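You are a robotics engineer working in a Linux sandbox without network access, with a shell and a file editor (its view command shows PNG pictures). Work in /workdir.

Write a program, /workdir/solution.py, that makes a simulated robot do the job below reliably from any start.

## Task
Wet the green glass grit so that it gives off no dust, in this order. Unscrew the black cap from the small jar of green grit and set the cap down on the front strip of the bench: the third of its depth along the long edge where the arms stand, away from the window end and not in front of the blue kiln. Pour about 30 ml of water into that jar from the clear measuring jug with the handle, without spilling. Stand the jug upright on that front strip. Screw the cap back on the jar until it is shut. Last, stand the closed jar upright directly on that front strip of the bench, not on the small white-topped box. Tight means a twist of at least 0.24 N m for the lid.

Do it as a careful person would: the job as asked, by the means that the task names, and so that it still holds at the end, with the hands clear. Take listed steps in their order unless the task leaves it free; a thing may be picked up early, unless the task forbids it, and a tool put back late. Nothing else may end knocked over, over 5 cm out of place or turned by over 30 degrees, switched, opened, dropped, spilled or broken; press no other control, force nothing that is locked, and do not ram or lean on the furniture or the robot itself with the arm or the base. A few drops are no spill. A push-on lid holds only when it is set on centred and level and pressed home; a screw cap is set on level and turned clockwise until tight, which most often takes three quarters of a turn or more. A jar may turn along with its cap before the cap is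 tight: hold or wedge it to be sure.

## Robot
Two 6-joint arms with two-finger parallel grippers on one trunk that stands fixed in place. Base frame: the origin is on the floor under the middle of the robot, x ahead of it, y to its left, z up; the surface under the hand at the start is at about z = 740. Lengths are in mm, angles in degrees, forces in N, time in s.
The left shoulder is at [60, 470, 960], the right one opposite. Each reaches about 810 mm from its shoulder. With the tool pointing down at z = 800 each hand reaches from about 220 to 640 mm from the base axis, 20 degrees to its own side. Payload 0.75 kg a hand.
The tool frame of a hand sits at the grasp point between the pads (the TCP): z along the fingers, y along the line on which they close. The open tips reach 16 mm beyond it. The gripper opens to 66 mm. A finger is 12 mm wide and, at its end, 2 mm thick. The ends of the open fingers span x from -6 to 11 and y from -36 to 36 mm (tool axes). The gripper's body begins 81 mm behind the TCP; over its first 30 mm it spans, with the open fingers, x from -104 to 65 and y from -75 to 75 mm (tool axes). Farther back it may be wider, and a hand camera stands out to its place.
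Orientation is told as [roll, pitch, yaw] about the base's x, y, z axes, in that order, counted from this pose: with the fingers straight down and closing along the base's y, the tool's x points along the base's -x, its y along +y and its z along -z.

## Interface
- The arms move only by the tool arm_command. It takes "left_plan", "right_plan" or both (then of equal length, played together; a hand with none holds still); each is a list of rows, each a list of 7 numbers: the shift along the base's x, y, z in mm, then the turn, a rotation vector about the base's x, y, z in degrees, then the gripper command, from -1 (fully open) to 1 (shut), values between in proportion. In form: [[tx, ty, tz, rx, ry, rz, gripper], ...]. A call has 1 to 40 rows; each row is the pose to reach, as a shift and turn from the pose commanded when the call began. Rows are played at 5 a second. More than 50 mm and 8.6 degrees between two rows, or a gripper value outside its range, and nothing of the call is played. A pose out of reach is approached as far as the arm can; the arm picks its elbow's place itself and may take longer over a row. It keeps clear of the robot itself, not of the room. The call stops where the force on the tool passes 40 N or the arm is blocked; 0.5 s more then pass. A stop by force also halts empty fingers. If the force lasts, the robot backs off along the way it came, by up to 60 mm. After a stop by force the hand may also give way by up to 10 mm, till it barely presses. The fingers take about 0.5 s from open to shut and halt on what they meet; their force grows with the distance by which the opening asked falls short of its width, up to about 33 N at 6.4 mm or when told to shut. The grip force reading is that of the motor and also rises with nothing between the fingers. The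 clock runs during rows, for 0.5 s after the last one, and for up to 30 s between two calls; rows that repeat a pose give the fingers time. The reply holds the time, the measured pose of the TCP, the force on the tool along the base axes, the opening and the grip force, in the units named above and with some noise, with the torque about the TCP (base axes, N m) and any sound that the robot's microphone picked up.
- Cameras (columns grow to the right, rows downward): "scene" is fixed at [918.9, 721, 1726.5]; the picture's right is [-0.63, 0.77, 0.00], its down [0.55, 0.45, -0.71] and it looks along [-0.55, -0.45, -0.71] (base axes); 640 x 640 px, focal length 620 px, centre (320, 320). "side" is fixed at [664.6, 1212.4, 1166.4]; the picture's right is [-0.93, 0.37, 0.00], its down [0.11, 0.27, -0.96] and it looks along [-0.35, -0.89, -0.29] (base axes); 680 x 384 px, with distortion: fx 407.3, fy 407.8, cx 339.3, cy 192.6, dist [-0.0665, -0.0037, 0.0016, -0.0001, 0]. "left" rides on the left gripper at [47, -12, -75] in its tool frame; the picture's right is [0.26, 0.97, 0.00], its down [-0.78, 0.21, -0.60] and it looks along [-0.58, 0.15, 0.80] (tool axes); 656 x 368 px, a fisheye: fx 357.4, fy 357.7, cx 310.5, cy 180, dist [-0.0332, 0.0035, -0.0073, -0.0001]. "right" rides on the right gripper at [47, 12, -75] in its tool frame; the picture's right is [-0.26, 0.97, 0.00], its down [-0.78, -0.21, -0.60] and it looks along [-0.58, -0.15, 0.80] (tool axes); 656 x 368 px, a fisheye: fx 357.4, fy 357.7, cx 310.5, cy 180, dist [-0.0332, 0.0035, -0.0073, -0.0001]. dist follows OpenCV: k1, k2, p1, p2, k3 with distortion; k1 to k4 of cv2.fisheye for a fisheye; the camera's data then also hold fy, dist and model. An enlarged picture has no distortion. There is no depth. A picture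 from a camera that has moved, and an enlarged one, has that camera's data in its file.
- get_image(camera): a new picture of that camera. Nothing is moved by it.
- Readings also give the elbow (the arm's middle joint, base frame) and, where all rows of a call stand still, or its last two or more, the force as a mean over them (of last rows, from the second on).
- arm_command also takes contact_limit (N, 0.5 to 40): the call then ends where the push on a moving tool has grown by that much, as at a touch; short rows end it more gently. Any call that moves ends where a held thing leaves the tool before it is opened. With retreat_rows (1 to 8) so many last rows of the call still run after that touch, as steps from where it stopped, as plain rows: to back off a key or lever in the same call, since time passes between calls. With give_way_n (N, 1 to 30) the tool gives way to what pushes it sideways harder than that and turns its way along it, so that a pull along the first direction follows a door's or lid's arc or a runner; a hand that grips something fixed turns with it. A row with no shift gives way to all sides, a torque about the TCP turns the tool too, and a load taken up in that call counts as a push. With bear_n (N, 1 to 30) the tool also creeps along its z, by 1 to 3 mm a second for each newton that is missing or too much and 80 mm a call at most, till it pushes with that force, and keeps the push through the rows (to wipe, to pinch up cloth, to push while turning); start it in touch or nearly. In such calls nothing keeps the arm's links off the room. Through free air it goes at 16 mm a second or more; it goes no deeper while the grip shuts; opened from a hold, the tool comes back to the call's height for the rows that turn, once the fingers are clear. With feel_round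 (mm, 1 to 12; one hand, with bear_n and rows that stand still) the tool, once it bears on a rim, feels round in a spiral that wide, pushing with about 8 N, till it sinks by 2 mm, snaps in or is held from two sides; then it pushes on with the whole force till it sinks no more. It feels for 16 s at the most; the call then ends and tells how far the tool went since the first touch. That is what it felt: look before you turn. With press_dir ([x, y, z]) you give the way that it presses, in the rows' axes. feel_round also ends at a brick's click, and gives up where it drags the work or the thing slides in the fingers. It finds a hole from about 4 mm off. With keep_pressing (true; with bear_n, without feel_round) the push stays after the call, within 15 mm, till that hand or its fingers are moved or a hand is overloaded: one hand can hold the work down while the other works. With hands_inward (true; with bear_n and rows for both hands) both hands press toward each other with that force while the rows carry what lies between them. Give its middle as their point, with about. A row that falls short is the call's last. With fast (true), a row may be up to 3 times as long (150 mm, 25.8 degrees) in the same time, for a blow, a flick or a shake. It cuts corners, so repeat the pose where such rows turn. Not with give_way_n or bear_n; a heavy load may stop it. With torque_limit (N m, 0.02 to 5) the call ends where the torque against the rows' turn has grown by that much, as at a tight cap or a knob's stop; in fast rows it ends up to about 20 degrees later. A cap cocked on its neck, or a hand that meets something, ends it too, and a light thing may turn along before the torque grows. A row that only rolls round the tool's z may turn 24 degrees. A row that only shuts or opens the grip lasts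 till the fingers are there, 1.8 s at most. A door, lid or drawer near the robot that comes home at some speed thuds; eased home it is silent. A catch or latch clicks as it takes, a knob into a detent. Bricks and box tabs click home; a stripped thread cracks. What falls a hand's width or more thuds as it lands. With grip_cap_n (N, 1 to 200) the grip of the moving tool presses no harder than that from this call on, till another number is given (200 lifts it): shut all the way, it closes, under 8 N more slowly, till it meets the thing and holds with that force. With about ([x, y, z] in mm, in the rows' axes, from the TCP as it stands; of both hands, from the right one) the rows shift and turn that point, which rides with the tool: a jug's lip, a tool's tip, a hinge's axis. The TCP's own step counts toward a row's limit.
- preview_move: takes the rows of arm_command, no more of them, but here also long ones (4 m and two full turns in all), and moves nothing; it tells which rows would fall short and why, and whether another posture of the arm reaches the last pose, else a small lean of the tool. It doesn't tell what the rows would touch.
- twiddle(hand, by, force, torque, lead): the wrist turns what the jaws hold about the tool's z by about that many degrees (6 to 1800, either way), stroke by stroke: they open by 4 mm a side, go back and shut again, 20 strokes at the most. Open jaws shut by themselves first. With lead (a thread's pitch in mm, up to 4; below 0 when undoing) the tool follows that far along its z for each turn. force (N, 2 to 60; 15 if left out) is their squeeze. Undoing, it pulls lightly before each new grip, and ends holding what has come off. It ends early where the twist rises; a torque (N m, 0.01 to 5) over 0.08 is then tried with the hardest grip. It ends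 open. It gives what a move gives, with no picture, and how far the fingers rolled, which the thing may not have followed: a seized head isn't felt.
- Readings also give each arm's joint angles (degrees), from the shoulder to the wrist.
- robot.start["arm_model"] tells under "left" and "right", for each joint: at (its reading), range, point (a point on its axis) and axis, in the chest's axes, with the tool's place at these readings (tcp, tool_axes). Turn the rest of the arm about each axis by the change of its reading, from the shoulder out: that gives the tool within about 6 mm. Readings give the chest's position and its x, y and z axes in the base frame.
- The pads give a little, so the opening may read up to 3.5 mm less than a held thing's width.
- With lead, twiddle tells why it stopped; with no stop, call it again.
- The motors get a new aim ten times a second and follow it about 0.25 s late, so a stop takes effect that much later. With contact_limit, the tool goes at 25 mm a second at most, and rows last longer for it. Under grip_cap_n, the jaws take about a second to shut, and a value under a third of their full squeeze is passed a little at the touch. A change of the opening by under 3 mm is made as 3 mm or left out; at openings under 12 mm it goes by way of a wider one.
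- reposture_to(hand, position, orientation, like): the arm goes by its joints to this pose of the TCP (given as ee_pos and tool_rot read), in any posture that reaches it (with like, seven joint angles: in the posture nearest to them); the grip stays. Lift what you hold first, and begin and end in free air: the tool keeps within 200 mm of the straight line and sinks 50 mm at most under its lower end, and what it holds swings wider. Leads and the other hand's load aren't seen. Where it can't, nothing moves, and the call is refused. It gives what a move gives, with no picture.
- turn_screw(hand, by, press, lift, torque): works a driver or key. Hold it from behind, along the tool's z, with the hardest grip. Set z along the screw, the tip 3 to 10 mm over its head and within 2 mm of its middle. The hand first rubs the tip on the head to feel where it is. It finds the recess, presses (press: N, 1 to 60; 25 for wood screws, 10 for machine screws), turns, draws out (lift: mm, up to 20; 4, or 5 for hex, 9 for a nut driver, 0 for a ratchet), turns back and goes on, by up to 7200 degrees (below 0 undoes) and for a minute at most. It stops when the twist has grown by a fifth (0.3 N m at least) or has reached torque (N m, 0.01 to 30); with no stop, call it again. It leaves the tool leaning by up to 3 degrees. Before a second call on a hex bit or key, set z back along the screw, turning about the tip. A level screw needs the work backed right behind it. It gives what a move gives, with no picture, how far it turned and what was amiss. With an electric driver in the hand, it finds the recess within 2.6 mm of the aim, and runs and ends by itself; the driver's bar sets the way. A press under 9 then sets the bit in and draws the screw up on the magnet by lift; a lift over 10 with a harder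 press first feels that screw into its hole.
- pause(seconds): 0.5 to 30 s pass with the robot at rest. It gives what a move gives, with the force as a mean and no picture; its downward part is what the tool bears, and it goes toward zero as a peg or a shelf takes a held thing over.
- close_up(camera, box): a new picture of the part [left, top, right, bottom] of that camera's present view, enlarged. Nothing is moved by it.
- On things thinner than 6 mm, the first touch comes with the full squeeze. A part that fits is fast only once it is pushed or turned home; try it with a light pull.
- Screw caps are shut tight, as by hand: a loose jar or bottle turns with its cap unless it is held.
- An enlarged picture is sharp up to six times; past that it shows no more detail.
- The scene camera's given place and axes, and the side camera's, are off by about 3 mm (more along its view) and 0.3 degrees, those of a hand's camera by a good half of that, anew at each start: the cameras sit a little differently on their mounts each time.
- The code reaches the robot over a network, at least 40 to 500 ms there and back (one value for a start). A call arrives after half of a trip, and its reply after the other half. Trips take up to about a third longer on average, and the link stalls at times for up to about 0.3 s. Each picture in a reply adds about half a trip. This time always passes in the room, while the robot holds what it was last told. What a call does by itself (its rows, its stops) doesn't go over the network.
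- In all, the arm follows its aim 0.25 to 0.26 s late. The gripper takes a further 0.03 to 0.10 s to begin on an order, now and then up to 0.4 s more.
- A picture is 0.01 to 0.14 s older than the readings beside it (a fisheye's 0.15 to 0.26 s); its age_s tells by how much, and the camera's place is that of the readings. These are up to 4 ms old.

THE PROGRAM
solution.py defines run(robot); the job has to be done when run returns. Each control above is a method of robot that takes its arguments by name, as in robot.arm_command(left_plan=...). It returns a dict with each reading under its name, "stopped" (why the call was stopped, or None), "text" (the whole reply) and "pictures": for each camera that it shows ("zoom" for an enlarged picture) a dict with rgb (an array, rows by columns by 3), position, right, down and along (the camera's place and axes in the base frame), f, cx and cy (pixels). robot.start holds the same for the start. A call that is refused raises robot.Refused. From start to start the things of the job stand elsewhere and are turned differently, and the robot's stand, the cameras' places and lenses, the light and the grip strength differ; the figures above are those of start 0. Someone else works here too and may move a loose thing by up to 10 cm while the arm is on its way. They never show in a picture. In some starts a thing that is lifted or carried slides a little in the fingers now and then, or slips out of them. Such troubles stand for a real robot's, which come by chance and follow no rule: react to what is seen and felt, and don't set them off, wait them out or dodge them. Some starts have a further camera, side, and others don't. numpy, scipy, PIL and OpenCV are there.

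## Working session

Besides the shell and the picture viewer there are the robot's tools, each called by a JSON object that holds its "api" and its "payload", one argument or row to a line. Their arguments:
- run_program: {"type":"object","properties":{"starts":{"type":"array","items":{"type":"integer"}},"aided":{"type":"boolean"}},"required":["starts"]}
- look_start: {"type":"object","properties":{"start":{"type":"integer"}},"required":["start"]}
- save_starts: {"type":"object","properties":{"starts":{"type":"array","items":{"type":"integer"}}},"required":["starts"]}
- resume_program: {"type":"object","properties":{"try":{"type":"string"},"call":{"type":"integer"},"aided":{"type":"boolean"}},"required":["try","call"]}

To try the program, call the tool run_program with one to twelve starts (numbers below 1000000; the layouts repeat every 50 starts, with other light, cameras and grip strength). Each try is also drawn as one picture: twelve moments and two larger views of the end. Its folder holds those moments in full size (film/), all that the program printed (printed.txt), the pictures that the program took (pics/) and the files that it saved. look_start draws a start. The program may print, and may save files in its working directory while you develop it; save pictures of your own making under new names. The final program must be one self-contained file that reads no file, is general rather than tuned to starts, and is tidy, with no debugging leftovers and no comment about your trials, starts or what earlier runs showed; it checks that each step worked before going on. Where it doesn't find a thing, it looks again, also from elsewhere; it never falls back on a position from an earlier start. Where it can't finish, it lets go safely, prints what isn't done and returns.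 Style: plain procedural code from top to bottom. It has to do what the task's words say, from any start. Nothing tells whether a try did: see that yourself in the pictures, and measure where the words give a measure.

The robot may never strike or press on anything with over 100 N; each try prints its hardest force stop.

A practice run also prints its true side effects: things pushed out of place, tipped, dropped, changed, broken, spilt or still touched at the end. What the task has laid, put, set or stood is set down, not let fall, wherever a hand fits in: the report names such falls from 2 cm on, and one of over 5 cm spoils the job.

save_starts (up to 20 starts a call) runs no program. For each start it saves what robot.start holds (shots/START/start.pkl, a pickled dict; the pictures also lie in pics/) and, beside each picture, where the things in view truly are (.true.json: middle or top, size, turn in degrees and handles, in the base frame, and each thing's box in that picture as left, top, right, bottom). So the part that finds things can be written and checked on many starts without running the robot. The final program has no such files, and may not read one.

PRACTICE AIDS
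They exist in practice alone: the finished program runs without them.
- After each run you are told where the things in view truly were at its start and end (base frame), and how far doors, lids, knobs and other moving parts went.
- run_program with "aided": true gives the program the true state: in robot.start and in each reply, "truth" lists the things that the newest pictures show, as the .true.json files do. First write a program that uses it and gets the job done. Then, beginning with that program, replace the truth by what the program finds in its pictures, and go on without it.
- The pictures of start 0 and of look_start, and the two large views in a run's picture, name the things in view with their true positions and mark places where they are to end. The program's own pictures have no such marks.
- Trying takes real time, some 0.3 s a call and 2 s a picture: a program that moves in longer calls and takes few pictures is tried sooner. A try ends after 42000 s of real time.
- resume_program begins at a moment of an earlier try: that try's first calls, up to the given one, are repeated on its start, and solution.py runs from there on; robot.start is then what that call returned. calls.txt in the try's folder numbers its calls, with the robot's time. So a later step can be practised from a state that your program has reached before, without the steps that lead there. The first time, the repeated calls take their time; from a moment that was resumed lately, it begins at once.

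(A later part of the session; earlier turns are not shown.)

```bash
cd /workdir; cat see.py
```

```text
from arm import *

WALL = np.arange(2, 42, .2)
GRIT = 23.
GREEN = np.float32([-1, 2, -1])


def edge_field(picture, blur):
    """For each pixel, how clearly an edge runs through it, as a vector at twice the edge's angle."""
    key = ('field', blur)
    if key not in picture:
        grey = cv2.GaussianBlur(np.log(picture['rgb'].astype(np.float32) + 15), (0, 0), .9)
        gx, gy = cv2.Sobel(grey, -1, 1, 0), cv2.Sobel(grey, -1, 0, 1)
        xx, yy, xy = (gx * gx).sum(2), (gy * gy).sum(2), (gx * gy).sum(2)
        total = xx + yy + 5 * np.median(xx + yy) + 1e-6
        picture[key] = cv2.GaussianBlur(np.dstack([(yy - xx) / total, -2 * xy / total]), (0, 0), blur)
    return picture[key]


def support(picture, points, tangents, slop):
    """How well the picture shows an edge along the tangent at each point, give or take slop millimetres."""
    distance = norm(points.reshape(-1, 3).mean(0) - picture['position'])
    blur = float(np.clip(round(slop * picture['f'] / distance), 1, 6))
    uv = project(picture, points)
    t = project(picture, points + .3 * tangents) - uv
    u, v, field = t[..., 0], t[..., 1], sample(edge_field(picture, blur), uv)
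    return (field[..., 0] * (u * u - v * v) + field[..., 1] * 2 * u * v) / (u * u + v * v + 1e-12) * inside(picture, uv)


def arc(radius, z, first=0., last=355., n=72):
    a = np.linspace(first, last, n)
    return np.c_[radius * heading(a) + z * UP, heading(a + 90)]


def line(start, end, n):
    start, end = np.array(start, float), np.array(end, float)
    return np.c_[np.linspace(start, end, n), np.tile((end - start) / norm(end - start), (n, 1))]


def visible_half(eye, radius):
    """The bearings between which an upright cylinder's wall faces the eye."""
    half = np.degrees(np.arccos(min(radius / max(norm(eye[:2]), 1e-3), 1)))
    return bearing(eye) - half, bearing(eye) + half


def cap_outline(eye):
    first, last = visible_half(eye, 22)
    return np.r_[arc(21.9, 12.5, last, first + 360, 50), arc(21.9, 12.3, first, last, 14), arc(22.1, .3, first, last, 30)]


def skirt_outline(eye):
    """What the hand at the jar sees of a cap just over it."""
    first, last = visible_half(eye, 22)
    sides = [line(22.1 * heading(a) + UP, 22.1 * heading(a) + 11 * UP, 10) for a in (first, last)]
    return np.concatenate([arc(22.1, .3, first, last, 50), arc(21.9, 12.3, first, last, 16)] + sides)


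def collar_outline(eye):
    first, last = visible_half(eye, 22)
    return np.r_[arc(22, 60, first, last, 30), arc(22, 61, last, first + 360, 30), arc(19, 61.2, first, last, 20),
                 arc(19, 60, last + 20, first + 340, 20)]


def near_collar_outline(eye):
    first, last = visible_half(eye, 22)
    return np.r_[arc(22, 60, first - 10, last + 10, 50), arc(19, 61.2, first, last, 30)]


def jar_body_outline(eye):
    sides = [line(26 * heading(a) + 6 * UP, 26 * heading(a) + 44 * UP, 8) for a in visible_half(eye, 26)]
    return np.concatenate(sides + [arc(25, .5, *visible_half(eye, 26), 14)])


def open_jar_outline(eye):
    return np.r_[collar_outline(eye), jar_body_outline(eye)]


def shut_jar_outline(eye):
    return np.r_[cap_outline(eye - CAP_SEAT * UP) + np.r_[CAP_SEAT * UP, 0, 0, 0], collar_outline(eye)[:30],
                 jar_body_outline(eye)]


def curve(points):
    tangents = np.gradient(points, axis=0)
    return np.c_[points, tangents / np.linalg.norm(tangents, axis=1)[:, None]]


def jug_wall(z):
    return 50.3 + z * 9.7 / 145


def jug_body_outline(eye):
    """The jug's rim, sides and foot, as they look however it is turned."""
    sides = []
    for k in (0, 1):
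        foot, top = (jug_wall(z) * heading(visible_half(eye, 50.3 + 9.7 / 145 * eye[2])[k]) + z * UP for z in (8, 130))
        sides.append(line(foot, top, 16))
    return np.concatenate([arc(59.3, 144.3, n=60), arc(49.8, 1, *visible_half(eye, 50), 14)] + sides)


def jug_outline(eye):
    """The jug in its own frame: z up from the foot, x toward the handle."""
    phi = np.r_[np.arange(-180, -40, 7.), np.arange(-40, 40, 3.), np.arange(40, 180, 7.)]
    rim = curve((59.3 + 11.7 * np.exp(-(phi / 16.5) ** 2))[:, None] * heading(180 + phi) + 144.3 * UP)
    marks = [arc(jug_wall(z), z, -110, -104, 3) for z in (120.5, 107.3, 94, 80, 65.7, 50.7)]
    spine = np.r_[line([95, 0, 34], [95, 0, 116], 16), line([66, 0, 131.5], [84, 0, 131.5], 4)]
    across = np.cross(spine[:, 3:], spine[:, :3] - eye) * [5.5, 11, 5.5]
    across = np.c_[across / np.linalg.norm(across, axis=1)[:, None] * [5.5, 11, 5.5], 0 * across]
    return np.concatenate([rim, jug_body_outline(eye)[60:], spine + across, spine - across] + marks)


def fit(pictures, outline, P, R, spread):
    """Pose near (P, R) at which the outline best matches the pictures' edges, and the match from 0 to 1."""
    random, spread = np.random.default_rng(0), np.array(spread, float)
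    mean, cov = np.zeros(6), np.diag(spread ** 2)
    for slop in (spread[:3].max() / 2.5, 0):
        shapes = [outline((picture['position'] - P - mean[:3]) @ turn(mean[3:]) @ R) for picture in pictures]
        for count in (600, 300, 200, 200, 150, 150, 150, 150):
            x = random.multivariate_normal(mean, cov, count) * (spread > 0)
            axes = (Rotation.from_rotvec(x[:, 3:], degrees=True).as_matrix() @ R).transpose(0, 2, 1)
            score = np.mean([support(picture, shape[:, :3] @ axes + P + x[:, None, :3], shape[:, 3:] @ axes, slop).mean(1)
                             for picture, shape in zip(pictures, shapes)], 0)
            score -= (np.maximum(abs(x) / (spread + 1e-9) - 2.5, 0) ** 2).sum(1)
            best = x[np.argsort(-score)[:16]]
            cov = .75 * (best - mean).T @ (best - mean) / 16 + .15 * cov
            mean = best.mean(0)
        cov = 6 * cov + np.diag((spread * .03) ** 2)
    return P + mean[:3], turn(mean[3:]) @ R, float(score.max())


def scan(picture, outline, around, reach, step):
    """The likeliest places of an upright thing on a level grid around a point."""
    ticks = np.arange(-reach, reach + 1, step)
    grid = around + np.stack(np.meshgrid(ticks, ticks, [0.]), -1)[:, :, 0]
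    score = np.zeros(grid.shape[:2])
    for i in range(0, len(ticks), 12):
        for j in range(0, len(ticks), 12):
            tile = grid[i:i + 12, j:j + 12]
            shape = outline(picture['position'] - tile.mean((0, 1)))
            score[i:i + 12, j:j + 12] = support(picture, tile[:, :, None] + shape[:, :3], shape[:, 3:], step / 2).mean(-1)
    peaks = score == cv2.dilate(score, np.ones((7, 7)))
    return grid[peaks][np.argsort(-score[peaks])[:4]]


def locate(picture, outline, around, reach):
    """Place, axes and match of an upright thing near a point."""
    found = []
    if outline is jug_outline:
        for P in scan(picture, jug_body_outline, around, reach, 4.):
            P = fit([picture], jug_body_outline, P, LEVEL, [3, 3, 3, 0, 0, 0])[0]
            turns = [turn(yaw * UP) for yaw in range(0, 360, 4)]
            R = max(turns, key=lambda R: match_at(picture, outline, P, R, 1.5))
            found.append(fit([picture], outline, P, R, [2, 2, 2, 0, 0, 2]))
    else:
        found = [fit([picture], outline, P, LEVEL, [2, 2, 1.5, 0, 0, 0]) for P in scan(picture, outline, around, reach, 2.5)]
    return max(found, key=lambda f: f[2])


def match_at(picture, outline, P, R, slop=0.):
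    shape = outline((picture['position'] - P) @ R)
    return float(support(picture, shape[:, :3] @ R.T + P, shape[:, 3:] @ R.T, slop).mean())


def box_outline(box):
    """Points along the edges of the box's white top, and the outward direction at each."""
    t = np.linspace(-.92, .92, 24)
    points = [[55 * s, 85 * a, 0] for s in (1, -1) for a in t] + [[55 * a, 85 * s, 0] for s in (1, -1) for a in t]
    outward = np.repeat([[1., 0, 0], [-1, 0, 0], [0, 1, 0], [0, -1, 0]], len(t), 0)
    R = turn([0, 0, box[2]])
    return np.array(points) @ R.T + at_height(box, BOX_TOP), outward @ R.T


def box_top_outline(eye):
    points, outward = box_outline(np.zeros(3))
    return np.c_[points, np.cross(UP, outward)]


def find_box(picture):
    """Middle and turn of the white top that has something green on it, or None."""
    grid = np.stack(np.meshgrid(np.arange(120, 680, 2.), np.arange(-480, 320, 2.), [BOX_TOP]), -1)[:, :, 0]
    white = np.log(sample(picture['rgb'].min(2).astype(np.float32), project(picture, grid)) + 20)
    r, g, b = np.moveaxis(sample(picture['rgb'].astype(np.float32), project(picture, grid + 15 * UP)) + 10, 2, 0)
    green = cv2.dilate(cv2.blur(np.clip(4 * (g / np.maximum(r, b) - 1.08), 0, 1), (15, 15)), np.ones((25, 25)))
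    weight = (.4 + np.minimum(2 * green, .6)) * inside(picture, project(picture, grid))
    found = []
    for yaw in range(-90, 90, 5):
        points, outward = box_outline([0, 0, yaw])
        kernel = np.zeros((121, 121), np.float32)
        for side in (-1, 1):
            u, v = np.round((points + 5 * side * outward)[:, :2] / 2 + 60).astype(int).T
            kernel[v, u] = -side / len(points)
        score = cv2.filter2D(white, -1, kernel) * weight
        found.append((score.max(), yaw, *grid.reshape(-1, 3)[score.argmax(), :2]))
    score, yaw, x, y = max(found)
    if score < .3:
        return None
    P, R, _ = fit([picture], box_top_outline, np.array([x, y, 0]), turn(yaw * UP), [1.5, 1.5, 0, 0, 0, 1.5])
    return np.array([P[0], P[1], bearing(R[:, 0])])


def fit_box(picture, camera, x, prior):
    """Refines x until camera(x) shows the box's top where the picture does; None if too little of it is seen."""
    points, outward = box_outline(S['box'])
    white = picture['rgb'].min(2).astype(np.float32)
    for reach in (14, 7, 3, 2):
        view = camera(x)
        uv = project(view, points)
        along = project(view, points + np.cross(UP, outward)) - uv
        n = along[:, ::-1] * [1, -1] / (np.linalg.norm(along, axis=1)[:, None] + 1e-9)
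        n *= np.sign(((project(view, points + outward) - uv) * n).sum(1))[:, None]
        s = np.arange(-reach, reach + .01, .25)
        far, near, past, beyond = (sample(white, uv[:, None] + n[:, None] * (s + d)[:, None]) for d in (-3, -.8, .8, 2.5))
        level = np.percentile(sample(white, project(view, points - 6 * outward)), 80)
        drop = (near - past) * (far > .72 * level) * (beyond < .93 * far)
        edge = uv + n * s[drop.argmax(1)][:, None]
        good = (drop.max(1) > .06 * level) & inside(picture, edge)

        def miss(x):
            return ((project(camera(x), points) - edge) * n).sum(1)[good]
        x = least_squares(lambda x: np.r_[miss(x), prior * x], x, loss='cauchy', f_scale=reach / 4).x
    good[good] = abs(miss(x)) < .8
    print('   box', np.round(x, 1), good.reshape(4, -1).sum(1))  # dev
    return x if good.reshape(4, -1).sum(1).min() >= 7 and good.sum() >= 50 else None


def sight_box(hand):
    """Measures the hand's true pose from the box in its picture and refits the arm's calibration."""
    picture, tcp = look(hand), pose(hand)[0]
    spread = 4 if S['sights'][hand] else 12
    points, outward = box_outline(S['box'])
    soft = cv2.GaussianBlur(picture['rgb'].min(2).astype(np.float32), (0, 0), 2)
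    offsets = np.arange(-spread, spread + .1, .75) * picture['f'] / 57.3
    shifts = np.stack(np.meshgrid(offsets, offsets), -1).reshape(-1, 1, 2)
    best, seen = -np.inf, None
    for angle in np.arange(-spread, spread + .1, 2.):
        view = shifted(picture, 0, turn(angle * picture['along']), picture['position'])
        score = np.minimum(sample(soft, project(view, points - 5 * outward) + shifts)
                           - sample(soft, project(view, points + 5 * outward) + shifts), 80).mean(1)
        if score.max() > best:
            best, seen = score.max(), project(view, points) + shifts[score.argmax()]

    def camera(x):
        return shifted(picture, x[:3], turn(x[3:]), tcp)
    prior = np.repeat([.02, .03], 3)
    x = least_squares(lambda x: np.r_[(project(camera(x), points) - seen).ravel() * .05, 3 * prior * x], np.zeros(6)).x
    x = fit_box(picture, camera, x, prior)
    if x is None or norm(x[:3]) > (14 if S['sights'][hand] else 50):
        return False
    P, R = forward(hand, joints(hand), S['errors'][hand])
    S['sights'][hand] = S['sights'][hand][-5:] + [(joints(hand), P + x[:3], turn(x[3:]) @ R)]

    def miss(errors):
        terms = []
        for q, P, R in S['sights'][hand]:
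            p, r = forward(hand, q, errors)
            terms.append(np.r_[(p - P) / 2, rotvec(r @ R.T) / .4])
        return np.concatenate(terms[:-1] + [4 * terms[-1], errors / [.7, .7, .7, 3, 2, 5, 4, 4, 4, 10, 10, 4]])
    S['errors'][hand] = least_squares(miss, S['errors'][hand]).x
    return True


def across(picture, point, change):
    """The part of a point's shift that the picture can tell, which is that across the line of sight."""
    sight = point - picture['position']
    return change - sight * (change @ sight) / (sight @ sight)


def unrolled(picture, foot):
    """The logarithm of the colours on the jar's near wall, in rows at the heights WALL."""
    points = foot + 23.5 * heading(bearing(picture['position'] - foot) + np.arange(-50, 50, .5)) + WALL[:, None, None] * UP
    return sample(np.log(cv2.GaussianBlur(picture['rgb'].astype(np.float32), (0, 0), 1.2) + 8), project(picture, points))


def register(before, now):
    """The second image shifted onto the first, and how alike they are."""
    scores = cv2.matchTemplate(now @ GREEN, (before @ GREEN)[8:-8, 8:-8], cv2.TM_CCOEFF_NORMED)
    _, alike, _, peak = cv2.minMaxLoc(cv2.resize(scores, None, fx=5, fy=5, interpolation=cv2.INTER_CUBIC))
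    u, v = 8 - (np.array(peak) - 2) / 5
    return cv2.warpAffine(now, np.float32([[1, 0, u], [0, 1, v]]), now.shape[1::-1], borderMode=cv2.BORDER_REPLICATE), alike


def water_line(before, now, least):
    """The height of the water: grit pales under it, most of all at its edge, and over the grit it shows as a bright band."""
    green = before @ GREEN - np.percentile((before @ GREEN)[WALL < GRIT], 10)
    weight = np.clip(green, 0, .5) ** 2 * (WALL < GRIT)[:, None]
    paled = (np.clip((before - now) @ GREEN / np.maximum(green, .15), -.1, .7) * weight).sum(1) / (weight.sum(1) + 2)
    score = paled + .03 * np.cumsum((np.clip(paled, 0, .28) - .16) * (WALL > least)) - (WALL < least - 1)
    level = max(WALL[score.argmax()], least) if paled[score.argmax()] > .25 else least
    if level < GRIT - 3:
        return level
    lighter = cv2.blur((now - before).mean(2), (1, 5))
    band = np.clip(lighter[:-20] - lighter[20:], -.1, .3).mean(1) * (WALL[:-20] > GRIT)
    return max(WALL[band.argmax()] - 1, level) if band.max() > .07 else level
```

```bash
cd /workdir; sed -n 1,340p job.py
```

```text
from see import *
from devt import checkpoint  # dev

SPOUT = np.array([-68., 0., 132.5])
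PIVOT = np.array([-20., 0., 120.])
MOUTH = 74.5
TOP_GRIP = 19.5
STROKE = 90.
JAR_FLOOR = 2.4
DOSE = 30.
SAFE_TILT = 55.
V = dict(back=26, gap=2, rate=1.3, hold=2, fall=5)  # dev
LOOKS = {'jar': (38, 70, .45), 'cap': (7, 50, .5), 'jug': (75, 150, .36)}


def outline_of(name):
    return {'jar': shut_jar_outline if S['shut'] else open_jar_outline, 'cap': cap_outline, 'jug': jug_outline}[name]


def examine(camera, name, around, reach=15, leeway=0.):
    """Place and axes of a thing from a close look round a point, or None."""
    middle, radius, least = LOOKS[name]
    P, R, match = locate(zoom(camera, around + middle * UP, radius), outline_of(name), around, reach)
    print('   examine', camera, name, P, P - around, round(bearing(R[:, 0])), round(match, 2))  # dev
    return (P, R) if match > least - leeway else None


def search(camera, name, around):
    """Looks closely at whatever resembles the thing on the bench or the box round a point."""
    wide = look(camera) if camera in SHOULDER else zoom(camera, around + 60 * UP, 260)
    outline = jug_body_outline if name == 'jug' else outline_of(name)
    levels = [BENCH] if name == 'jug' else sorted([BENCH, BOX_TOP], key=lambda z: abs(z - around[2]))
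    for z in levels:
        for P in scan(wide, outline, at_height(around, z), 170, 3.)[:3]:
            found = examine(camera, name, P)
            if found:
                return found


def overhead(hand, point, spin=0.):
    """Fingers down at the point, leaning outward where the arm would not reach otherwise."""
    return aim(course_to(hand, point), 90 - max(norm((point - SHOULDER[hand])[:2]) - 555, 0) / 3, spin)


def rise(hand):
    """Lifts the hand over everything that stands on the front strip."""
    P, R = pose(hand)
    for z in {'left': (1000, 960), 'right': (940, 910)}[hand]:
        if P[2] < z - 25 and inverse(hand, at_height(P, z), R)[1] < 2:
            return move(hand, at_height(P, z), R, step=40, relax=False)


def go(hand, P, R, like):
    rise(hand)
    reposture(hand, inverse(hand, P, R, np.array(like, float))[0])


def hover(hand, point, z, back=0., spin=0.):
    place = at_height(point, z) - back * heading(course_to(hand, point))
    go(hand, place, overhead(hand, place, spin), [joints(hand)[0], 10, 90, 0, 70, spin])


def find(hand, name, expected=True):
    """Looks down at a thing, from other viewpoints too, until it is found; returns its axes."""
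    gape(hand, 66)
    for back, aside in ((140, 0), (190, 90), (190, -90), (70, 0)):
        around = S[name]
        hover(hand, around + aside * heading(course_to(hand, around) + 90), BENCH + 325, back)
        found = expected and examine(hand, name, around, 25) or search(hand, name, around)
        if found:
            S[name] = at_height(found[0], min(BENCH, BOX_TOP, key=lambda z: abs(z - found[0][2])))
            return found[1]
        expected = search('scene', name, around)
        if expected:
            S[name] = expected[0]
    raise Stuck('the %s is nowhere to be seen' % name)


def grip(hand, what, least, most):
    width = fingers(hand, 0, 5)
    if not least < width < most:
        raise Missed('the %s hand did not get hold of the %s' % (hand, what))
    S['holds'][hand] = what, width


def withdraw(hand):
    """Opens the fingers as far as they were before, and backs off along them."""
    S['holds'][hand] = None, 0.
    if opening(hand) < S['gape'][hand] - 3:
        fingers(hand, S['gape'][hand])
    P, R = pose(hand)
    if P[2] < 930:
        move(hand, P - 65 * R[:, 2] + 10 * UP, R, step=22)


def gape(hand, width):
    S['gape'][hand] = width
    if abs(opening(hand) - width) > 3:
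        fingers(hand, width, 1)


def set_down(hand, P, R):
    """Lowers what the hand holds until it stands, which is expected with the tool at P."""
    move(hand, P + 24 * UP, R, relax=False)
    for _ in range(3):
        if not move(hand, P - 10 * UP, R, step=4, contact_limit=8) or pose(hand)[0][2] < P[2] + 9:
            break
    withdraw(hand)


def calibrate(hand, back, z):
    box = at_height(S['box'], BOX_TOP)
    for further, aside in ((0, 0), (-30, 50), (30, -50), (-60, 0)):
        hover(hand, box + aside * heading(course_to(hand, box) + 90), z, back + further)
        if sight_box(hand):
            return
        if S['sights'][hand]:
            moved = find_box(S['view'][hand])
            S['box'] = S['box'] if moved is None else moved
    raise Stuck('the %s hand cannot make out the box' % hand)


def survey():
    for camera in ('scene', 'scene', 'right', 'left'):
        S['box'] = find_box(look(camera))
        if S['box'] is not None:
            break
    else:
        raise Missed('the box with the jar is nowhere to be seen')
    box = at_height(S['box'], BOX_TOP)
    x = box[0] + 55
    S.update(level=JAR_FLOOR, poured=0., tilt=69., jar=box, jug=at_height(box + [0, 285, 0], BENCH), park=at_height(box + [10, -165, 0], BENCH),
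             stand=np.array([x, max(box[1] + 265, 470 - np.sqrt(max(490 ** 2 - (x - 60) ** 2, 0))), BENCH]))
    calibrate('right', 120, 1056)
    calibrate('left', 240, 1080)


def turn_jug(wanted):
    """Takes the jug by its rim and stands it on its place with the handle the wanted way."""
    foot, handle, options = S['jug'], S['handle'], []
    short = wrap(wanted - handle)
    for side in (50, 90, 130, -50, -90, -130):
        for swing in (short, short - 360 * np.sign(short), 0):
            for flip in (90, -90):
                A, B = (P + 58 * heading(a + side) + 128 * UP for P, a in ((foot, handle), (S['stand'], handle + swing)))
                spin = wrap(course_to('left', A) - handle - side - flip)
                end = spin - swing + course_to('left', B) - course_to('left', A)
                far = max(norm((P - SHOULDER['left'])[:2]) for P in (A, B))
                cost = 9 * max(abs(spin), abs(end), 160) + 3 * max(far, 520) + .3 * abs(swing) + .1 * abs(spin)
                options.append((cost + 300 * (abs(wrap(short - swing)) > 8), A, B, spin, swing))
    _, A, B, spin, swing = min(options, key=lambda option: option[0])
    print('   rim', A, B, spin, swing)  # dev
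    gape('left', 44)
    hover('left', A, A[2] + 90, spin=spin)
    R = overhead('left', A, spin)
    move('left', A + 45 * UP, R, within=4, relax=False)
    if move('left', A, R, step=5, contact_limit=15) and pose('left')[0][2] > A[2] + 8:
        raise Missed('a finger met the jug')
    grip('left', 'rim', 1.5, 9)
    shift('left', 32 * UP, step=12)
    upright, above = aim(course_to('left', A), 90, spin), S['stand'] + 28 * UP
    move('left', above + A - foot, upright, step=25)
    turns = [turn(swing * s * UP) for s in eased(int(abs(swing) / 7.5) + 1)]
    follow('left', through('left', [(above + T @ (A - foot), T @ upright) for T in turns]))
    S['jug'] = S['stand']
    set_down('left', B, turns[-1] @ upright)


def ready_jug():
    """Sees to it that the jug stands clear of the jar, with its handle where the left hand can take it."""
    wanted = course_to('left', S['stand']) + 102
    for _ in range(4):
        S['handle'] = bearing(find('left', 'jug', 'handle' in S)[:, 0])
        if norm(S['jug'] - S['stand']) < 25 and abs(wrap(S['handle'] - wanted)) < 10:
            return
        turn_jug(wanted)
    raise Stuck('the jug does not come to stand where its handle can be taken')


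def take_top(name, spin):
    """Grips the loose cap, or the jar by its top, from above with the right hand."""
    part = 'cap' if name == 'cap' or S['shut'] else 'jar'
    below = CAP_SEAT * UP * (name == 'jar')
    gape('right', 66)
    hover('right', S[name], (S[name] + below)[2] + 105, spin=spin)
    for _ in range(4):
        top, R = S[name] + below, overhead('right', S[name], spin)
        move('right', top + 52 * UP, R, relax=False)
        found = examine('right', part, top if part == 'cap' else S[name])
        if not found:
            withdraw('right')
            find('right', name)
            raise Missed('the %s was not where it had been seen' % name)
        top = found[0] + below * (part == 'jar')
        S[name] = at_height(top, S[name][2])
        if norm((top - pose('right')[0])[:2]) < 6:
            break
    move('right', top + TOP_GRIP * UP, R, step=10, within=2)
    grip('right', name, *((39, 46) if part == 'cap' else (33, 46)))


def carry_jar(goal):
    """Stands the jar, whose top the right hand holds, at the goal."""
    P, height = pose('right')[0], pose('right')[0][2] - S['jar'][2]
    R = overhead('right', goal, joints('right')[5])
    shift('right', (BOX_TOP + height + 36 - P[2]) * UP, step=12)
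    move('right', at_height(goal, BOX_TOP + height + 30), R, step=25)
    S['jar'] = goal
    set_down('right', goal + height * UP, R)


def centre_jar():
    """Puts the jar back on the middle of the box, where the left hand has room to hold it."""
    calibrate('right', 120, 1056)
    find('right', 'jar')
    if norm(S['jar'] - at_height(S['box'], BOX_TOP)) > 12:
        take_top('jar', 0)
        carry_jar(at_height(S['box'], BOX_TOP))


def jar_pose(back, up):
    R = aim(course_to('left', S['jar']) + 11, 20, 180)
    return S['jar'] + (38 + up) * UP - (3 + back) * R[:, 2], R


def hold_jar():
    """Grips the jar from the side with the left hand."""
    gape('left', 66)
    go('left', *jar_pose(90, 120), [66, 25, 90, 70, -22, 115])
    sight_box('left')
    for back, up in ((90, 120), (60, 12)):
        if up < 100:
            move('left', *jar_pose(back, up), relax=False)
        found = examine('left', 'jar', S['jar'], leeway=.08 * (up < 100))
        if not found or norm(found[0] - at_height(S['box'], BOX_TOP)) > 16:
            withdraw('left')
            calibrate('left', 240, 1080)
            centre_jar()
            raise Missed('the jar was not in the middle of the box')
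        S['jar'] = at_height(found[0], BOX_TOP)
    move('left', *jar_pose(38, 0), within=3, relax=False)
    move('left', *jar_pose(0, 0), step=12, within=3)
    grip('left', 'jar', 46, 54)


def cap_gap(guess, spread):
    """Where the cap's lower rim is, measured from the jar's foot, as the hand that holds the jar sees it."""
    picture = look('left')
    S['jar'], _, collar = fit([picture], near_collar_outline, S['jar'], LEVEL, [1.5, 1.5, 1, 0, 0, 0])
    for widen in (1, 2):
        rim, _, skirt = fit([picture], skirt_outline, S['jar'] + guess, LEVEL, widen * np.array([spread, spread, 1.2, 0, 0, 0]))
        print('   gap', rim - S['jar'], 'guess', guess, S['jar'], round(collar, 2), round(skirt, 2))  # dev
        if min(collar, skirt) > .36:
            return rim - S['jar']
    raise Missed('the cap cannot be made out on the jar')


def clear_spin():
    """The right hand's spin from which a clockwise stroke keeps its fingers off the left hand's camera."""
    passing = course_to('right', S['jar']) + 90 - bearing(-pose('left')[1][:, 2])
    return wrap(2 * passing) / 2 - 90 - STROKE / 2


def regrip(angle):
    """Lets go of the cap on the jar, turns the wrist and grips the cap again."""
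    S['holds']['right'] = None, 0.
    fingers('right', 51)
    roll('right', angle)
    grip('right', 'jar', 39, 46)


def unscrew():
    hold_jar()
    cap_gap(CAP_SEAT * UP, 1)  # dev
    take_top('jar', clear_spin() + STROKE)
    start = pose('right')[0]
    roll('right', -16, step=2, relax=False)
    roll('right', 16 - STROKE, rise=1)
    for _ in range(3):
        regrip(STROKE)
        roll('right', -STROKE, rise=1)
    shift('right', 11 * UP, step=4)
    if cap_gap(pose('right')[0] - start + CAP_SEAT * UP, 2.5)[2] < 71.5:
        raise Missed('the cap did not come off')
    S['shut'], S['cap'] = False, S['jar']
    S['holds']['right'] = 'cap', opening('right')


def park_cap():
    spin = joints('right')[5]
    shift('right', (940 - pose('right')[0][2]) * UP)
    R = overhead('right', S['park'], spin)
    move('right', at_height(S['park'], 930), R)
    S['cap'] = S['park']
    set_down('right', S['park'] + TOP_GRIP * UP, R)


def open_jar():
    if S['shut']:
        unscrew()
    else:
        find('right', 'cap')
        take_top('cap', 0)
    park_cap()
    withdraw('left')
    found = examine('right', 'cap', S['park'])
    if not found:
        raise Missed('the cap does not lie where it was set down')
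    S['cap'] = at_height(found[0], BENCH)


def pour_course():
    """The compass course from the jar to the jug along which one wrist joint does nearly all the tipping."""
    return course_to('left', S['jar']) + 112


def watch(view):
    """Points the right hand's camera at the jar."""
    course, dip, up, back, like = {'high': (115, 66, 185, 165, [10, 25, 100, 45, 70, -125.]),
                                   'level': (115, 27, 55, 170, [10, 25, 100, 45, 70, -125.]),
                                   'front': (pour_course(), 66, 175, 150, [40, 10, 110, 0, 70, 0.])}[view]
    reposture('right', inverse('right', S['jar'] + up * UP - back * heading(course), aim(course, dip), np.array(like))[0])


def handle_pose(back, up):
    R = aim(S['handle'] - 90, 6)
    return S['jug'] + 95 * heading(S['handle']) + (98 + up) * UP + (4 - back) * R[:, 2], R


def take_jug():
    """Grips the jug's handle with the left hand, while the right one checks that the jug is still there."""
    gape('left', 36)
    go('left', *handle_pose(60, 140), [30, 5, 150, 5, -65, 0])
    move('left', *handle_pose(45, 0), within=4)
    found = examine('right', 'jug', S['jug'], leeway=.12) or examine('scene', 'jug', S['jug'], leeway=.12)
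    if not found or norm((found[0] - S['jug'])[:2]) > 16 or abs(wrap(bearing(found[1][:, 0]) - S['handle'])) > 9:
        raise Missed('the jug was not where it had been seen')
    move('left', *handle_pose(0, 0), step=12, within=4)
    grip('left', 'handle', 3, 12)
    P, R = pose('left')
```

```bash
cd /workdir; sed -n 340,660p job.py
```

```text
    P, R = pose('left')
    S['hang'] = R.T @ (S['jug'] - P), R.T @ turn(S['handle'] * UP) @ turn([0, -2.5, 0])
    S['taken'] = P, R
    shift('left', 28 * UP, step=8, relax=False)


def jug_pose():
    (P, R), (p, r) = pose('left'), S['hang']
    return P + R @ p, R @ r


def spout_goal(height):
    """Where the spout has to be for its lip to lie just inside the jar's near rim."""
    return S['jar'] + (MOUTH + height) * UP + V['back'] * heading(pour_course())


def pour_pose(tilt, height):
    """The left hand's pose that tips the jug by this much with its spout so high over the jar's rim."""
    J, (p, r) = turn(pour_course() * UP) @ turn([0, -tilt, 0]), S['hang']
    return spout_goal(height) - J @ SPOUT - J @ r.T @ p, J @ r.T


def frame_jar():
    """A picture of the jar and the jug over it, shifted so that the jar shows where it is known to stand."""
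    foot, J = jug_pose()
    picture = zoom('right', (foot + J @ PIVOT + S['jar'] + 30 * UP) / 2, 135)
    jar, _, match = locate(picture, open_jar_outline, S['jar'], 12)
    print('   frame', jar - S['jar'], across(picture, jar, jar - S['jar']), round(match, 2))  # dev
    if match < .4:
        raise Missed('the jar is no longer where it was')
    return shifted(picture, across(picture, jar, S['jar'] - jar), LEVEL, jar)


def sight_jug(pictures):
    """How the jug hangs in the fingers, and how far that moves the spout; one picture only corrects what it can tell."""
    (foot, J), (hand, R) = jug_pose(), pose('left')
    spout = foot + J @ SPOUT

    def outline(eye):
        return jug_outline(eye + PIVOT) - np.r_[PIVOT, 0, 0, 0]
    slides = [down * J[:, 2] + deeper * R[:, 2] for down in (0, 12) for deeper in (0, 12)][:len(pictures) ** 2]
    P, K, match = max((fit(pictures, outline, foot + J @ PIVOT - slide, J, [4, 4, 4, 2, 2, 2]) for slide in slides),
                      key=lambda f: f[2])
    change = P + K @ (SPOUT - PIVOT) - spout
    print('   jug', change, rotvec(K @ J.T), round(match, 2), [round(match_at(p, outline, P, K), 2) for p in pictures])  # dev
    if match < .22:
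        raise Missed('the jug cannot be made out over the jar')
    if len(pictures) == 1:
        change, K = across(pictures[0], spout, change), J
    return (R.T @ (spout + change - K @ SPOUT - hand), R.T @ K), norm(change)


def spout_place(q):
    """Where the spout is at these joint angles, and how far the jug is tipped."""
    (P, R), (p, r) = forward('left', q, S['errors']['left']), S['hang']
    P = P + pose('left')[0] - forward('left', joints('left'), S['errors']['left'])[0]
    return np.r_[P + R @ (p + r @ SPOUT), np.degrees(np.arccos(min((R @ r)[2, 2], 1)))]


def tipped(q, height, tilt, free=(3, 4, 5)):
    """Joint angles near q for this height of the spout and tilt of the jug, by the wrist alone unless others are free."""
    goal, free = np.r_[spout_goal(height), tilt], np.eye(6)[list(free)]
    return q + least_squares(lambda x: np.r_[(spout_place(q + x @ free) - goal) * [1, 1, 2, 10], .05 * x], 0 * free[:, 0]).x @ free


def glide(start, end, rows):
    """A joint path so gentle at both ends that the water does not slosh."""
    return [start + (end - start) * (1 - np.cos(np.pi * k / rows)) / 2 for k in range(1, rows + 1)]


def ready_pose(height):
    """Joint angles from which the wrist alone tips the jug into the pouring pose, with the water still far from the lip."""
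    return tipped(inverse('left', *pour_pose(71, height))[0], height, SAFE_TILT)


def aim_spout():
    """Sights the spout from the front and from the side and brings it down to the jar's rim."""
    watch('front')
    front = frame_jar()
    watch('level')
    S['hang'] = sight_jug([front, frame_jar()])[0]
    follow('left', glide(joints('left'), ready_pose(V['gap'] + 4), 8))
    S['hang'] = sight_jug([frame_jar()])[0]
    for _ in range(5):
        q = joints('left')
        miss = spout_goal(V['gap']) - spout_place(q)[:3]
        print('   spout miss', miss)  # dev
        if norm(miss * [1, 1, 2]) < 2.5:
            return
        follow('left', glide(q, tipped(q, V['gap'], SAFE_TILT, (0, 2, 3, 4, 5)), 4))


def bring_jug():
    shift('left', 130 * UP, relax=False)
    travel('left', inverse('left', *pour_pose(0, 160), np.array([48, 35, 85, 5, -25, 0.]))[0], step=30)
    follow('left', through('left', [pour_pose(45 * s, 160 - 120 * s) for s in eased(11)]), relax=False)
    follow('left', glide(joints('left'), ready_pose(22), 12))


def back_off():
    """Tips the jug back and lifts its spout clear of the jar."""
    q = joints('left')
    back = tipped(q, spout_place(q)[2] - spout_goal(0)[2], SAFE_TILT)
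    follow('left', glide(q, back, 8), relax=False)
    shift('left', 20 * UP, step=5)


def dash(tilt):
    """Tips the jug this far for a moment: a slow trickle would spatter."""
    q = joints('left')
    peak = tipped(q, V['gap'], tilt)
    rise = glide(q, peak, int((tilt - spout_place(q)[3]) / V['rate']) + 2)
    follow('left', rise + [peak] * V['hold'] + glide(peak, tipped(peak, V['gap'], tilt - 7), V['fall']), relax=False)


def pour():
    """Pours dash by dash, judging each tilt from what the last one gave. False if the jug shifts in the fingers."""
    width, tilt = opening('left'), S['tilt'] - 3
    while tilt < 88:
        before = S['poured']
        dash(tilt)
        time.sleep(1)
        gauge()
        S['tilt'], gain = tilt, max(S['poured'] - before, 1.5)
        print('   DASH tilt', round(tilt, 2), 'now', spout_place(joints('left')) - np.r_[spout_goal(0), 0], 'level', round(S['level'], 1), 'ml', round(S['poured'], 1))  # dev
        if S['poured'] > DOSE - 3.5:
            return True
        if sight_jug([frame_jar()])[1] > 4.5 or abs(opening('left') - width) > .4:
            return False
        wanted = min(DOSE - S['poured'], 16 + 1.5 * gain)
        tilt += np.log(np.expm1(wanted / 10) / -np.expm1(-gain / 10)) / 1.12
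    raise Stuck('the water in the jar does not rise to 30 ml')


def jar_wall():
    picture = zoom('right', S['jar'] + 42 * UP, 60)
    foot = fit([picture], open_jar_outline, S['jar'], LEVEL, [1.5, 1.5, 1.5, 0, 0, 0])[0]
    return unrolled(picture, S['jar'] + across(picture, foot, foot - S['jar']))


def gauge():
    """Reads from the water's height how much the jar holds; the grit takes up part of the room."""
    now, alike = register(S['wall'], jar_wall())
    print('   alike', round(alike, 2))  # dev
    if alike < .6:
        raise Missed('the jar is no longer where it was')
    S['level'] = water_line(S['wall'], now, S['least'])
    S['poured'] = np.interp(S['level'], [3, 22.5, 42], [0, 20.5, 60])


def return_jug():
    if spout_place(joints('left'))[3] > SAFE_TILT - 8:
        back_off()
    if spout_place(joints('left'))[3] > 15:
        follow('left', glide(joints('left'), inverse('left', *pour_pose(45, 45))[0], 12), relax=False)
        follow('left', through('left', [pour_pose(45 * (1 - s), 45 + 115 * s) for s in eased(10)]))
    P, R = S['taken']
    R = turn(2.5 * R[:, 2]) @ R
    if pose('left')[0][2] > P[2] + 80:
        travel('left', inverse('left', P + 130 * UP, R, np.array([30, 5, 140, 5, -55, 0.]))[0], step=30)
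    set_down('left', P, R)


def fill_jar():
    for attempt in range(6):
        aim_spout()
        if attempt == 0:
            S['wall'], S['least'] = jar_wall(), S['level']
        if pour():
            return
        back_off()
    raise Missed('the jug keeps shifting in the fingers')


def wet_grit():
    rise('right')
    watch('high')
    sight_box('right')
    ready_jug()
    found = examine('right', 'jar', S['jar'])
    if not found or norm(found[0] - at_height(S['box'], BOX_TOP)) > 16:
        centre_jar()
        raise Missed('the jar was not in the middle of the box')
    S['jar'] = at_height(found[0], BOX_TOP)
    zoom('right', S['jug'] + 25 * UP, 75), zoom('scene', S['jug'] + 25 * UP, 75), zoom('left', S['jug'] + 25 * UP, 75)  # dev
    take_jug()
    checkpoint('jug')  # dev
    bring_jug()
    checkpoint('brought')  # dev
    fill_jar()
    checkpoint('poured')  # dev


def stand_jug():
    if S['holds']['left'][0]:
        return_jug()
    watch('high')
    find('left', 'jug')
    zoom('right', S['jug'] + 25 * UP, 75), zoom('scene', S['jug'] + 25 * UP, 75), zoom('left', S['jug'] + 25 * UP, 75)  # dev
    if norm(S['jug'] - S['stand']) > 40:
        ready_jug()


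def seat_cap():
    """Lowers the held cap over the jar's neck, centring it by what the hand at the jar sees."""
    picture, (P, R) = look('right'), pose('right')
    rim, axes, match = fit([picture], cap_outline, P - TOP_GRIP * UP, LEVEL, [2, 2, 2, 2, 2, 0])
    print('   cap', R.T @ (rim - P), rotvec(axes), round(match, 2))  # dev
    if match < .4 or norm(rotvec(axes)[:2]) > 6:
        raise Missed('the cap sits askew in the fingers')
    rim = R.T @ (rim - P)
    S['jar'] = foot = fit([look('left')], collar_outline, S['jar'], LEVEL, [2, 2, 1, 0, 0, 0])[0]
    hover('right', foot, foot[2] + 160, spin=clear_spin())
    R = overhead('right', foot, clear_spin())

    def measure(spread):
        """The jar's foot by the right arm's readings, and the cap's place from there."""
        P, R = pose('right')
        gap = cap_gap(P + R @ rim - foot, spread)
        return P + R @ rim - gap, gap
    move('right', foot + 100 * UP - R @ rim, R, step=15, relax=False)
    for height, spread in ((81, 3.5), (77, 1.5)):
        move('right', foot + height * UP - R @ rim, R, step=4)
        foot, gap = measure(spread)
    checkpoint('over')  # dev
    for _ in range(8):
        centre('right', rim, foot + [-.2, .1, 0], .45)
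        q, reach = joints('right'), norm((foot - SHOULDER['right'])[:2])
        drop = np.eye(6)[1] * np.degrees((gap[2] - 67) / reach)
        follow('right', [q + drop * s for s in np.linspace(.2, 1, 5)])
        foot, gap = measure(1.2)
        if gap[2] < 71:
            return
    raise Missed('the cap does not go over the neck')


def screw_down():
    """Turns the seated cap stroke by stroke until it resists, and does so again when gripped afresh."""
    resisted = 0
    for _ in range(9):
        start = joints('right')[5]
        resisted = resisted + 1 if roll('right', STROKE, rise=-1, step=4, torque_limit=.3) else 0
        cap_gap(66 * UP, 1)  # dev
        if not S['shut'] and cap_gap(67 * UP, 1.2)[2] > 70.5:
            raise Missed('the cap does not take the thread')
        S['shut'] = True
        regrip(start - joints('right')[5])
        if resisted == 2:
            break
    else:
        raise Missed('the cap does not get tight')
    checkpoint('tight')  # dev
    if cap_gap(CAP_SEAT * UP, 1)[2] > CAP_SEAT + 2.3:
        raise Missed('the cap jams before it is down')


def shut_jar():
    if S['shut']:
        open_jar()
    hold_jar()
    take_top('cap', clear_spin())
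    shift('right', (BOX_TOP + 150 - pose('right')[0][2]) * UP)
    checkpoint('picked')  # dev
    seat_cap()
    screw_down()
    withdraw('left')


def stand_jar():
    if not S['holds']['right'][0]:
        find('right', 'jar')
        take_top('jar', 0)
    carry_jar(S['park'])
    find('right', 'jar')
    if norm(S['jar'] - S['park']) > 40:
        raise Missed('the jar does not stand where it was set down')
    rise('left')


def let_go():
    """Sets down whatever the hands carry and takes them clear."""
    if S['holds']['right'][0] == 'cap':
        park_cap()
    withdraw('right')
    if S['holds']['left'][0] == 'handle':
        return_jug()
    withdraw('left')
    for hand, side in (('right', -1), ('left', 1)):
        hover(hand, np.array([330., 330. * side, 0]), 1050)


STEPS = [(survey, 'finding the jar'),
         (ready_jug, 'making room beside the jar'),
         (open_jar, 'unscrewing the cap and setting it down'),
         (wet_grit, 'pouring the water'),
         (stand_jug, 'standing the jug on the front strip'),
         (shut_jar, 'screwing the cap back on'),
         (stand_jar, 'standing the jar on the front strip')]


def work(steps):
    for done, (step, _) in enumerate(steps):
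        for attempt in range(5):
            try:
                step()
                checkpoint(step.__name__)  # dev
                break
            except (Stuck, S['robot'].Refused) as trouble:
                print('TROUBLE', step.__name__, trouble)  # dev
                let_go()
                if attempt == 4 or not isinstance(trouble, Missed):
                    print('Stopped: %s. Not done: %s.' % (trouble, '; '.join(words for _, words in steps[done:])))
                    return
    print('Done.')
```

```bash
cd /workdir; cat lg.py; cut -c1-230 runs/029_start6/out.txt | head -70
```

```text
import sys,re
# compact log view: lg.py RUN [from to]
t=open(f'runs/{sys.argv[1]}/out.txt').read().split('\n')
a,b=(int(x) for x in sys.argv[2:4]) if len(sys.argv)>3 else (0,9999)
n=0
for l in t:
    m=re.match(r' *(\d+) +[\d.]+ [lr] ',l)
    if m: n=int(m.group(1))
    if a<=n<=b:
        l=re.sub(r' +',' ',l).replace('[ ','[').replace(' ]',']')
        if '-f' not in sys.argv: l=re.sub(r' F \[.*?\] \[.*?\]','',l)
        l=l.replace('the force on the tool changed by as much as was asked; the commanded pose now lies on the row\'s line, as far along as the tool got','CONTACT')
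        print(l[:230])
 98 162.5 l move<shift             [465.1 -35.9 993.6] q [  61.6   34.6   86.5   57.   -38.4 -100.7] F [-0.1, 0.4, -7.5] [0.05, -0.01, -0.09] o 7.8
         true  jar [380, -151, 842, -90, 0]  lid [395, -315, 746, -112, 0]  jug [445, -51, 914, 52, 55]  box [380, -150, 773, -90, 0]
 99 165.0 r reposture<watch        [ 282.8 -264.8  973.8] q [ 42.2 -21.  131.2   2.7  46.4 -11.5] F [11.3, 8.7, 3.8] [-0.23, 0.34, 0.01] o 65.8
   frame [ 1.2 -0.5  0.1] [ 1.  -0.6  0.3] 0.79
101 168.3 r reposture<watch        [ 447.3 -305.5  855.7] q [   1.8   39.8   92.9   52.8   86.1 -138.6] F [-16.5, 0.7, 4.5] [-0.34, -0.22, -0.17] o 65.8
         true  jug [446, -52, 916, 52, 55]
   frame [ 0.8 -2.8  1. ] [-0.3 -0.   0.5] 0.66
   jug [ 0.1 -1.2  2.6] [-1.8  0.7 -0.5] 0.42 [0.33, 0.51]
103 172.4 l aim_spout<fill_jar     [ 469.   -31.  1000.7] q [  62.6   34.7   82.1   72.4  -40.2 -113.2] F [1.0, 1.5, -2.7] [0.02, 0.25, -0.28] o 7.8
         true  jug [446, -46, 922, 53, 55]
   frame [ 0.6 -3.1  0.7] [-0.6 -0.2  0.2] 0.66
   jug [ 0.2 -1.1 -2.9] [ 0.1 -0.5  0.4] 0.55 [0.55]
   spout miss [-1.3 -0.9 -8.8]
105 174.7 l aim_spout<fill_jar     [465.7 -36.1 998.7] q [ 61.7  34.6  86.2  56.5 -39.4 -99.6] F [3.0, -8.4, -2.7] [-0.08, -0.29, 0.29] o 7.8
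         true  jug [448, -51, 919, 54, 56]
   spout miss [ 2.9  1.4 -4.9]
106 176.6 l aim_spout<fill_jar     [466.8 -34.1 996.1] q [ 61.3  34.6  87.   54.5 -39.4 -97.8] F [4.3, -9.8, -1.0] [0.09, 0.21, -0.17] o 7.8
         true  jug [449, -49, 916, 53, 56]
   spout miss [ 2.  -0.9 -2.1]
107 178.4 l aim_spout<fill_jar     [467.1 -32.  994.4] q [ 61.2  34.6  87.4  54.3 -39.7 -97.8] F [2.2, -7.5, -3.8] [-0.07, -0.39, 0.2] o 7.8
         true  jug [450, -47, 914, 54, 56]
   spout miss [ 1.1 -3.5  0.5]
108 180.3 l aim_spout<fill_jar     [467.4 -31.8 992.9] q [ 61.2  34.6  87.4  54.9 -39.5 -98.5] F [-3.9, 2.6, -3.0] [-0.09, -0.24, 0.37] o 7.8
         true  jug [449, -46, 912, 53, 57]
   spout miss [ 1.1 -4.4  2.3]
109 182.2 l aim_spout<fill_jar     [468.1 -32.3 994.9] q [ 61.2  34.6  87.   54.9 -39.5 -98. ] F [-3.2, 1.9, -2.7] [-0.04, -0.12, 0.2] o 7.8
         true  jug [450, -48, 915, 53, 56]
111 186.6 l dash<pour              [ 463.2  -42.8 1003.4] q [ 61.2  34.7  87.   48.6 -38.8 -97.7] F [1.3, -1.8, -2.7] [0.11, -0.04, -0.15] o 7.8
         true  jug [450, -53, 921, 52, 60]
   alike 1.0
   DASH tilt 66.0 now [-3.2  1.9  2.4 59.2] level 2.4 ml 0.0
   frame [ 0.3 -2.3  0.9] [-0.5 -0.1  0.5] 0.66
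   jug [-2.   3.5  0.5] [ 0.8  1.  -0.6] 0.5 [0.5]
114 192.2 l dash<pour              [ 461.7  -46.4 1008.1] q [ 61.2  34.7  87.   45.7 -39.1 -98.2] F [-3.0, 4.8, -1.9] [0.13, 0.1, -0.18] o 7.8
         true  jug [451, -55, 925, 53, 63]
   alike 0.98
   DASH tilt 69.23 now [-1.1  3.1  1.8 62.1] level 9.0 ml 6.3
   frame [ 0.2 -2.1  1.1] [-0.6 -0.1  0.8] 0.62
   jug [-2.7  4.2  1.8] [ 0.8  1.8 -0.6] 0.46 [0.46]
117 197.8 l dash<pour              [ 457.6  -53.1 1015.1] q [ 61.1  34.7  87.   41.1 -39.3 -97.3] F [3.4, -4.4, -1.7] [0.21, 0.12, -0.16] o 7.5
         true  jug [451, -59, 932, 54, 66]
   alike 0.9
   DASH tilt 71.94 now [-1.4  1.3  3.8 64.9] level 23.4 ml 22.3
   frame [-1.7  3.   1.7] [-0.6  0.1  2.2] 0.6
   jug [-1.  -2.1 -3.2] [ 0.3 -0.1 -0.8] 0.49 [0.49]
120 202.9 l dash<pour              [ 458.1  -52.4 1013.1] q [ 61.1  34.7  87.   41.9 -39.  -98.7] F [-2.4, 5.5, -3.7] [-0.05, -0.15, 0.07] o 7.5
         true  jug [452, -57, 930, 53, 66]
   alike 0.92
   DASH tilt 72.27 now [-0.6  3.9  0.6 65.6] level 28.8 ml 33.3
122 206.4 l back_off<trial         [468.  -33.7 994.8] q [ 61.1  34.7  87.   54.6 -39.  -97.9] F [2.1, -3.4, -3.2] [0.2, 0.06, -0.21] o 7.5
         true  jug [449, -49, 915, 52, 55]
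123 208.9 l move<shift             [ 467.9  -32.3 1003.4] q [  61.1   33.3   86.7   57.7  -37.6 -101.6] F [-2.2, 1.7, -7.7] [0.01, -0.13, 0.05] o 7.5
         true  jug [447, -46, 924, 51, 56]
124 210.3 r reposture<watch        [ 446.8 -301.7  970.5] q [  14.1   17.7   87.1   22.3   82.8 -107. ] F [1.5, -0.5, -7.4] [0.01, 0.31, 0.12] o 65.8
```

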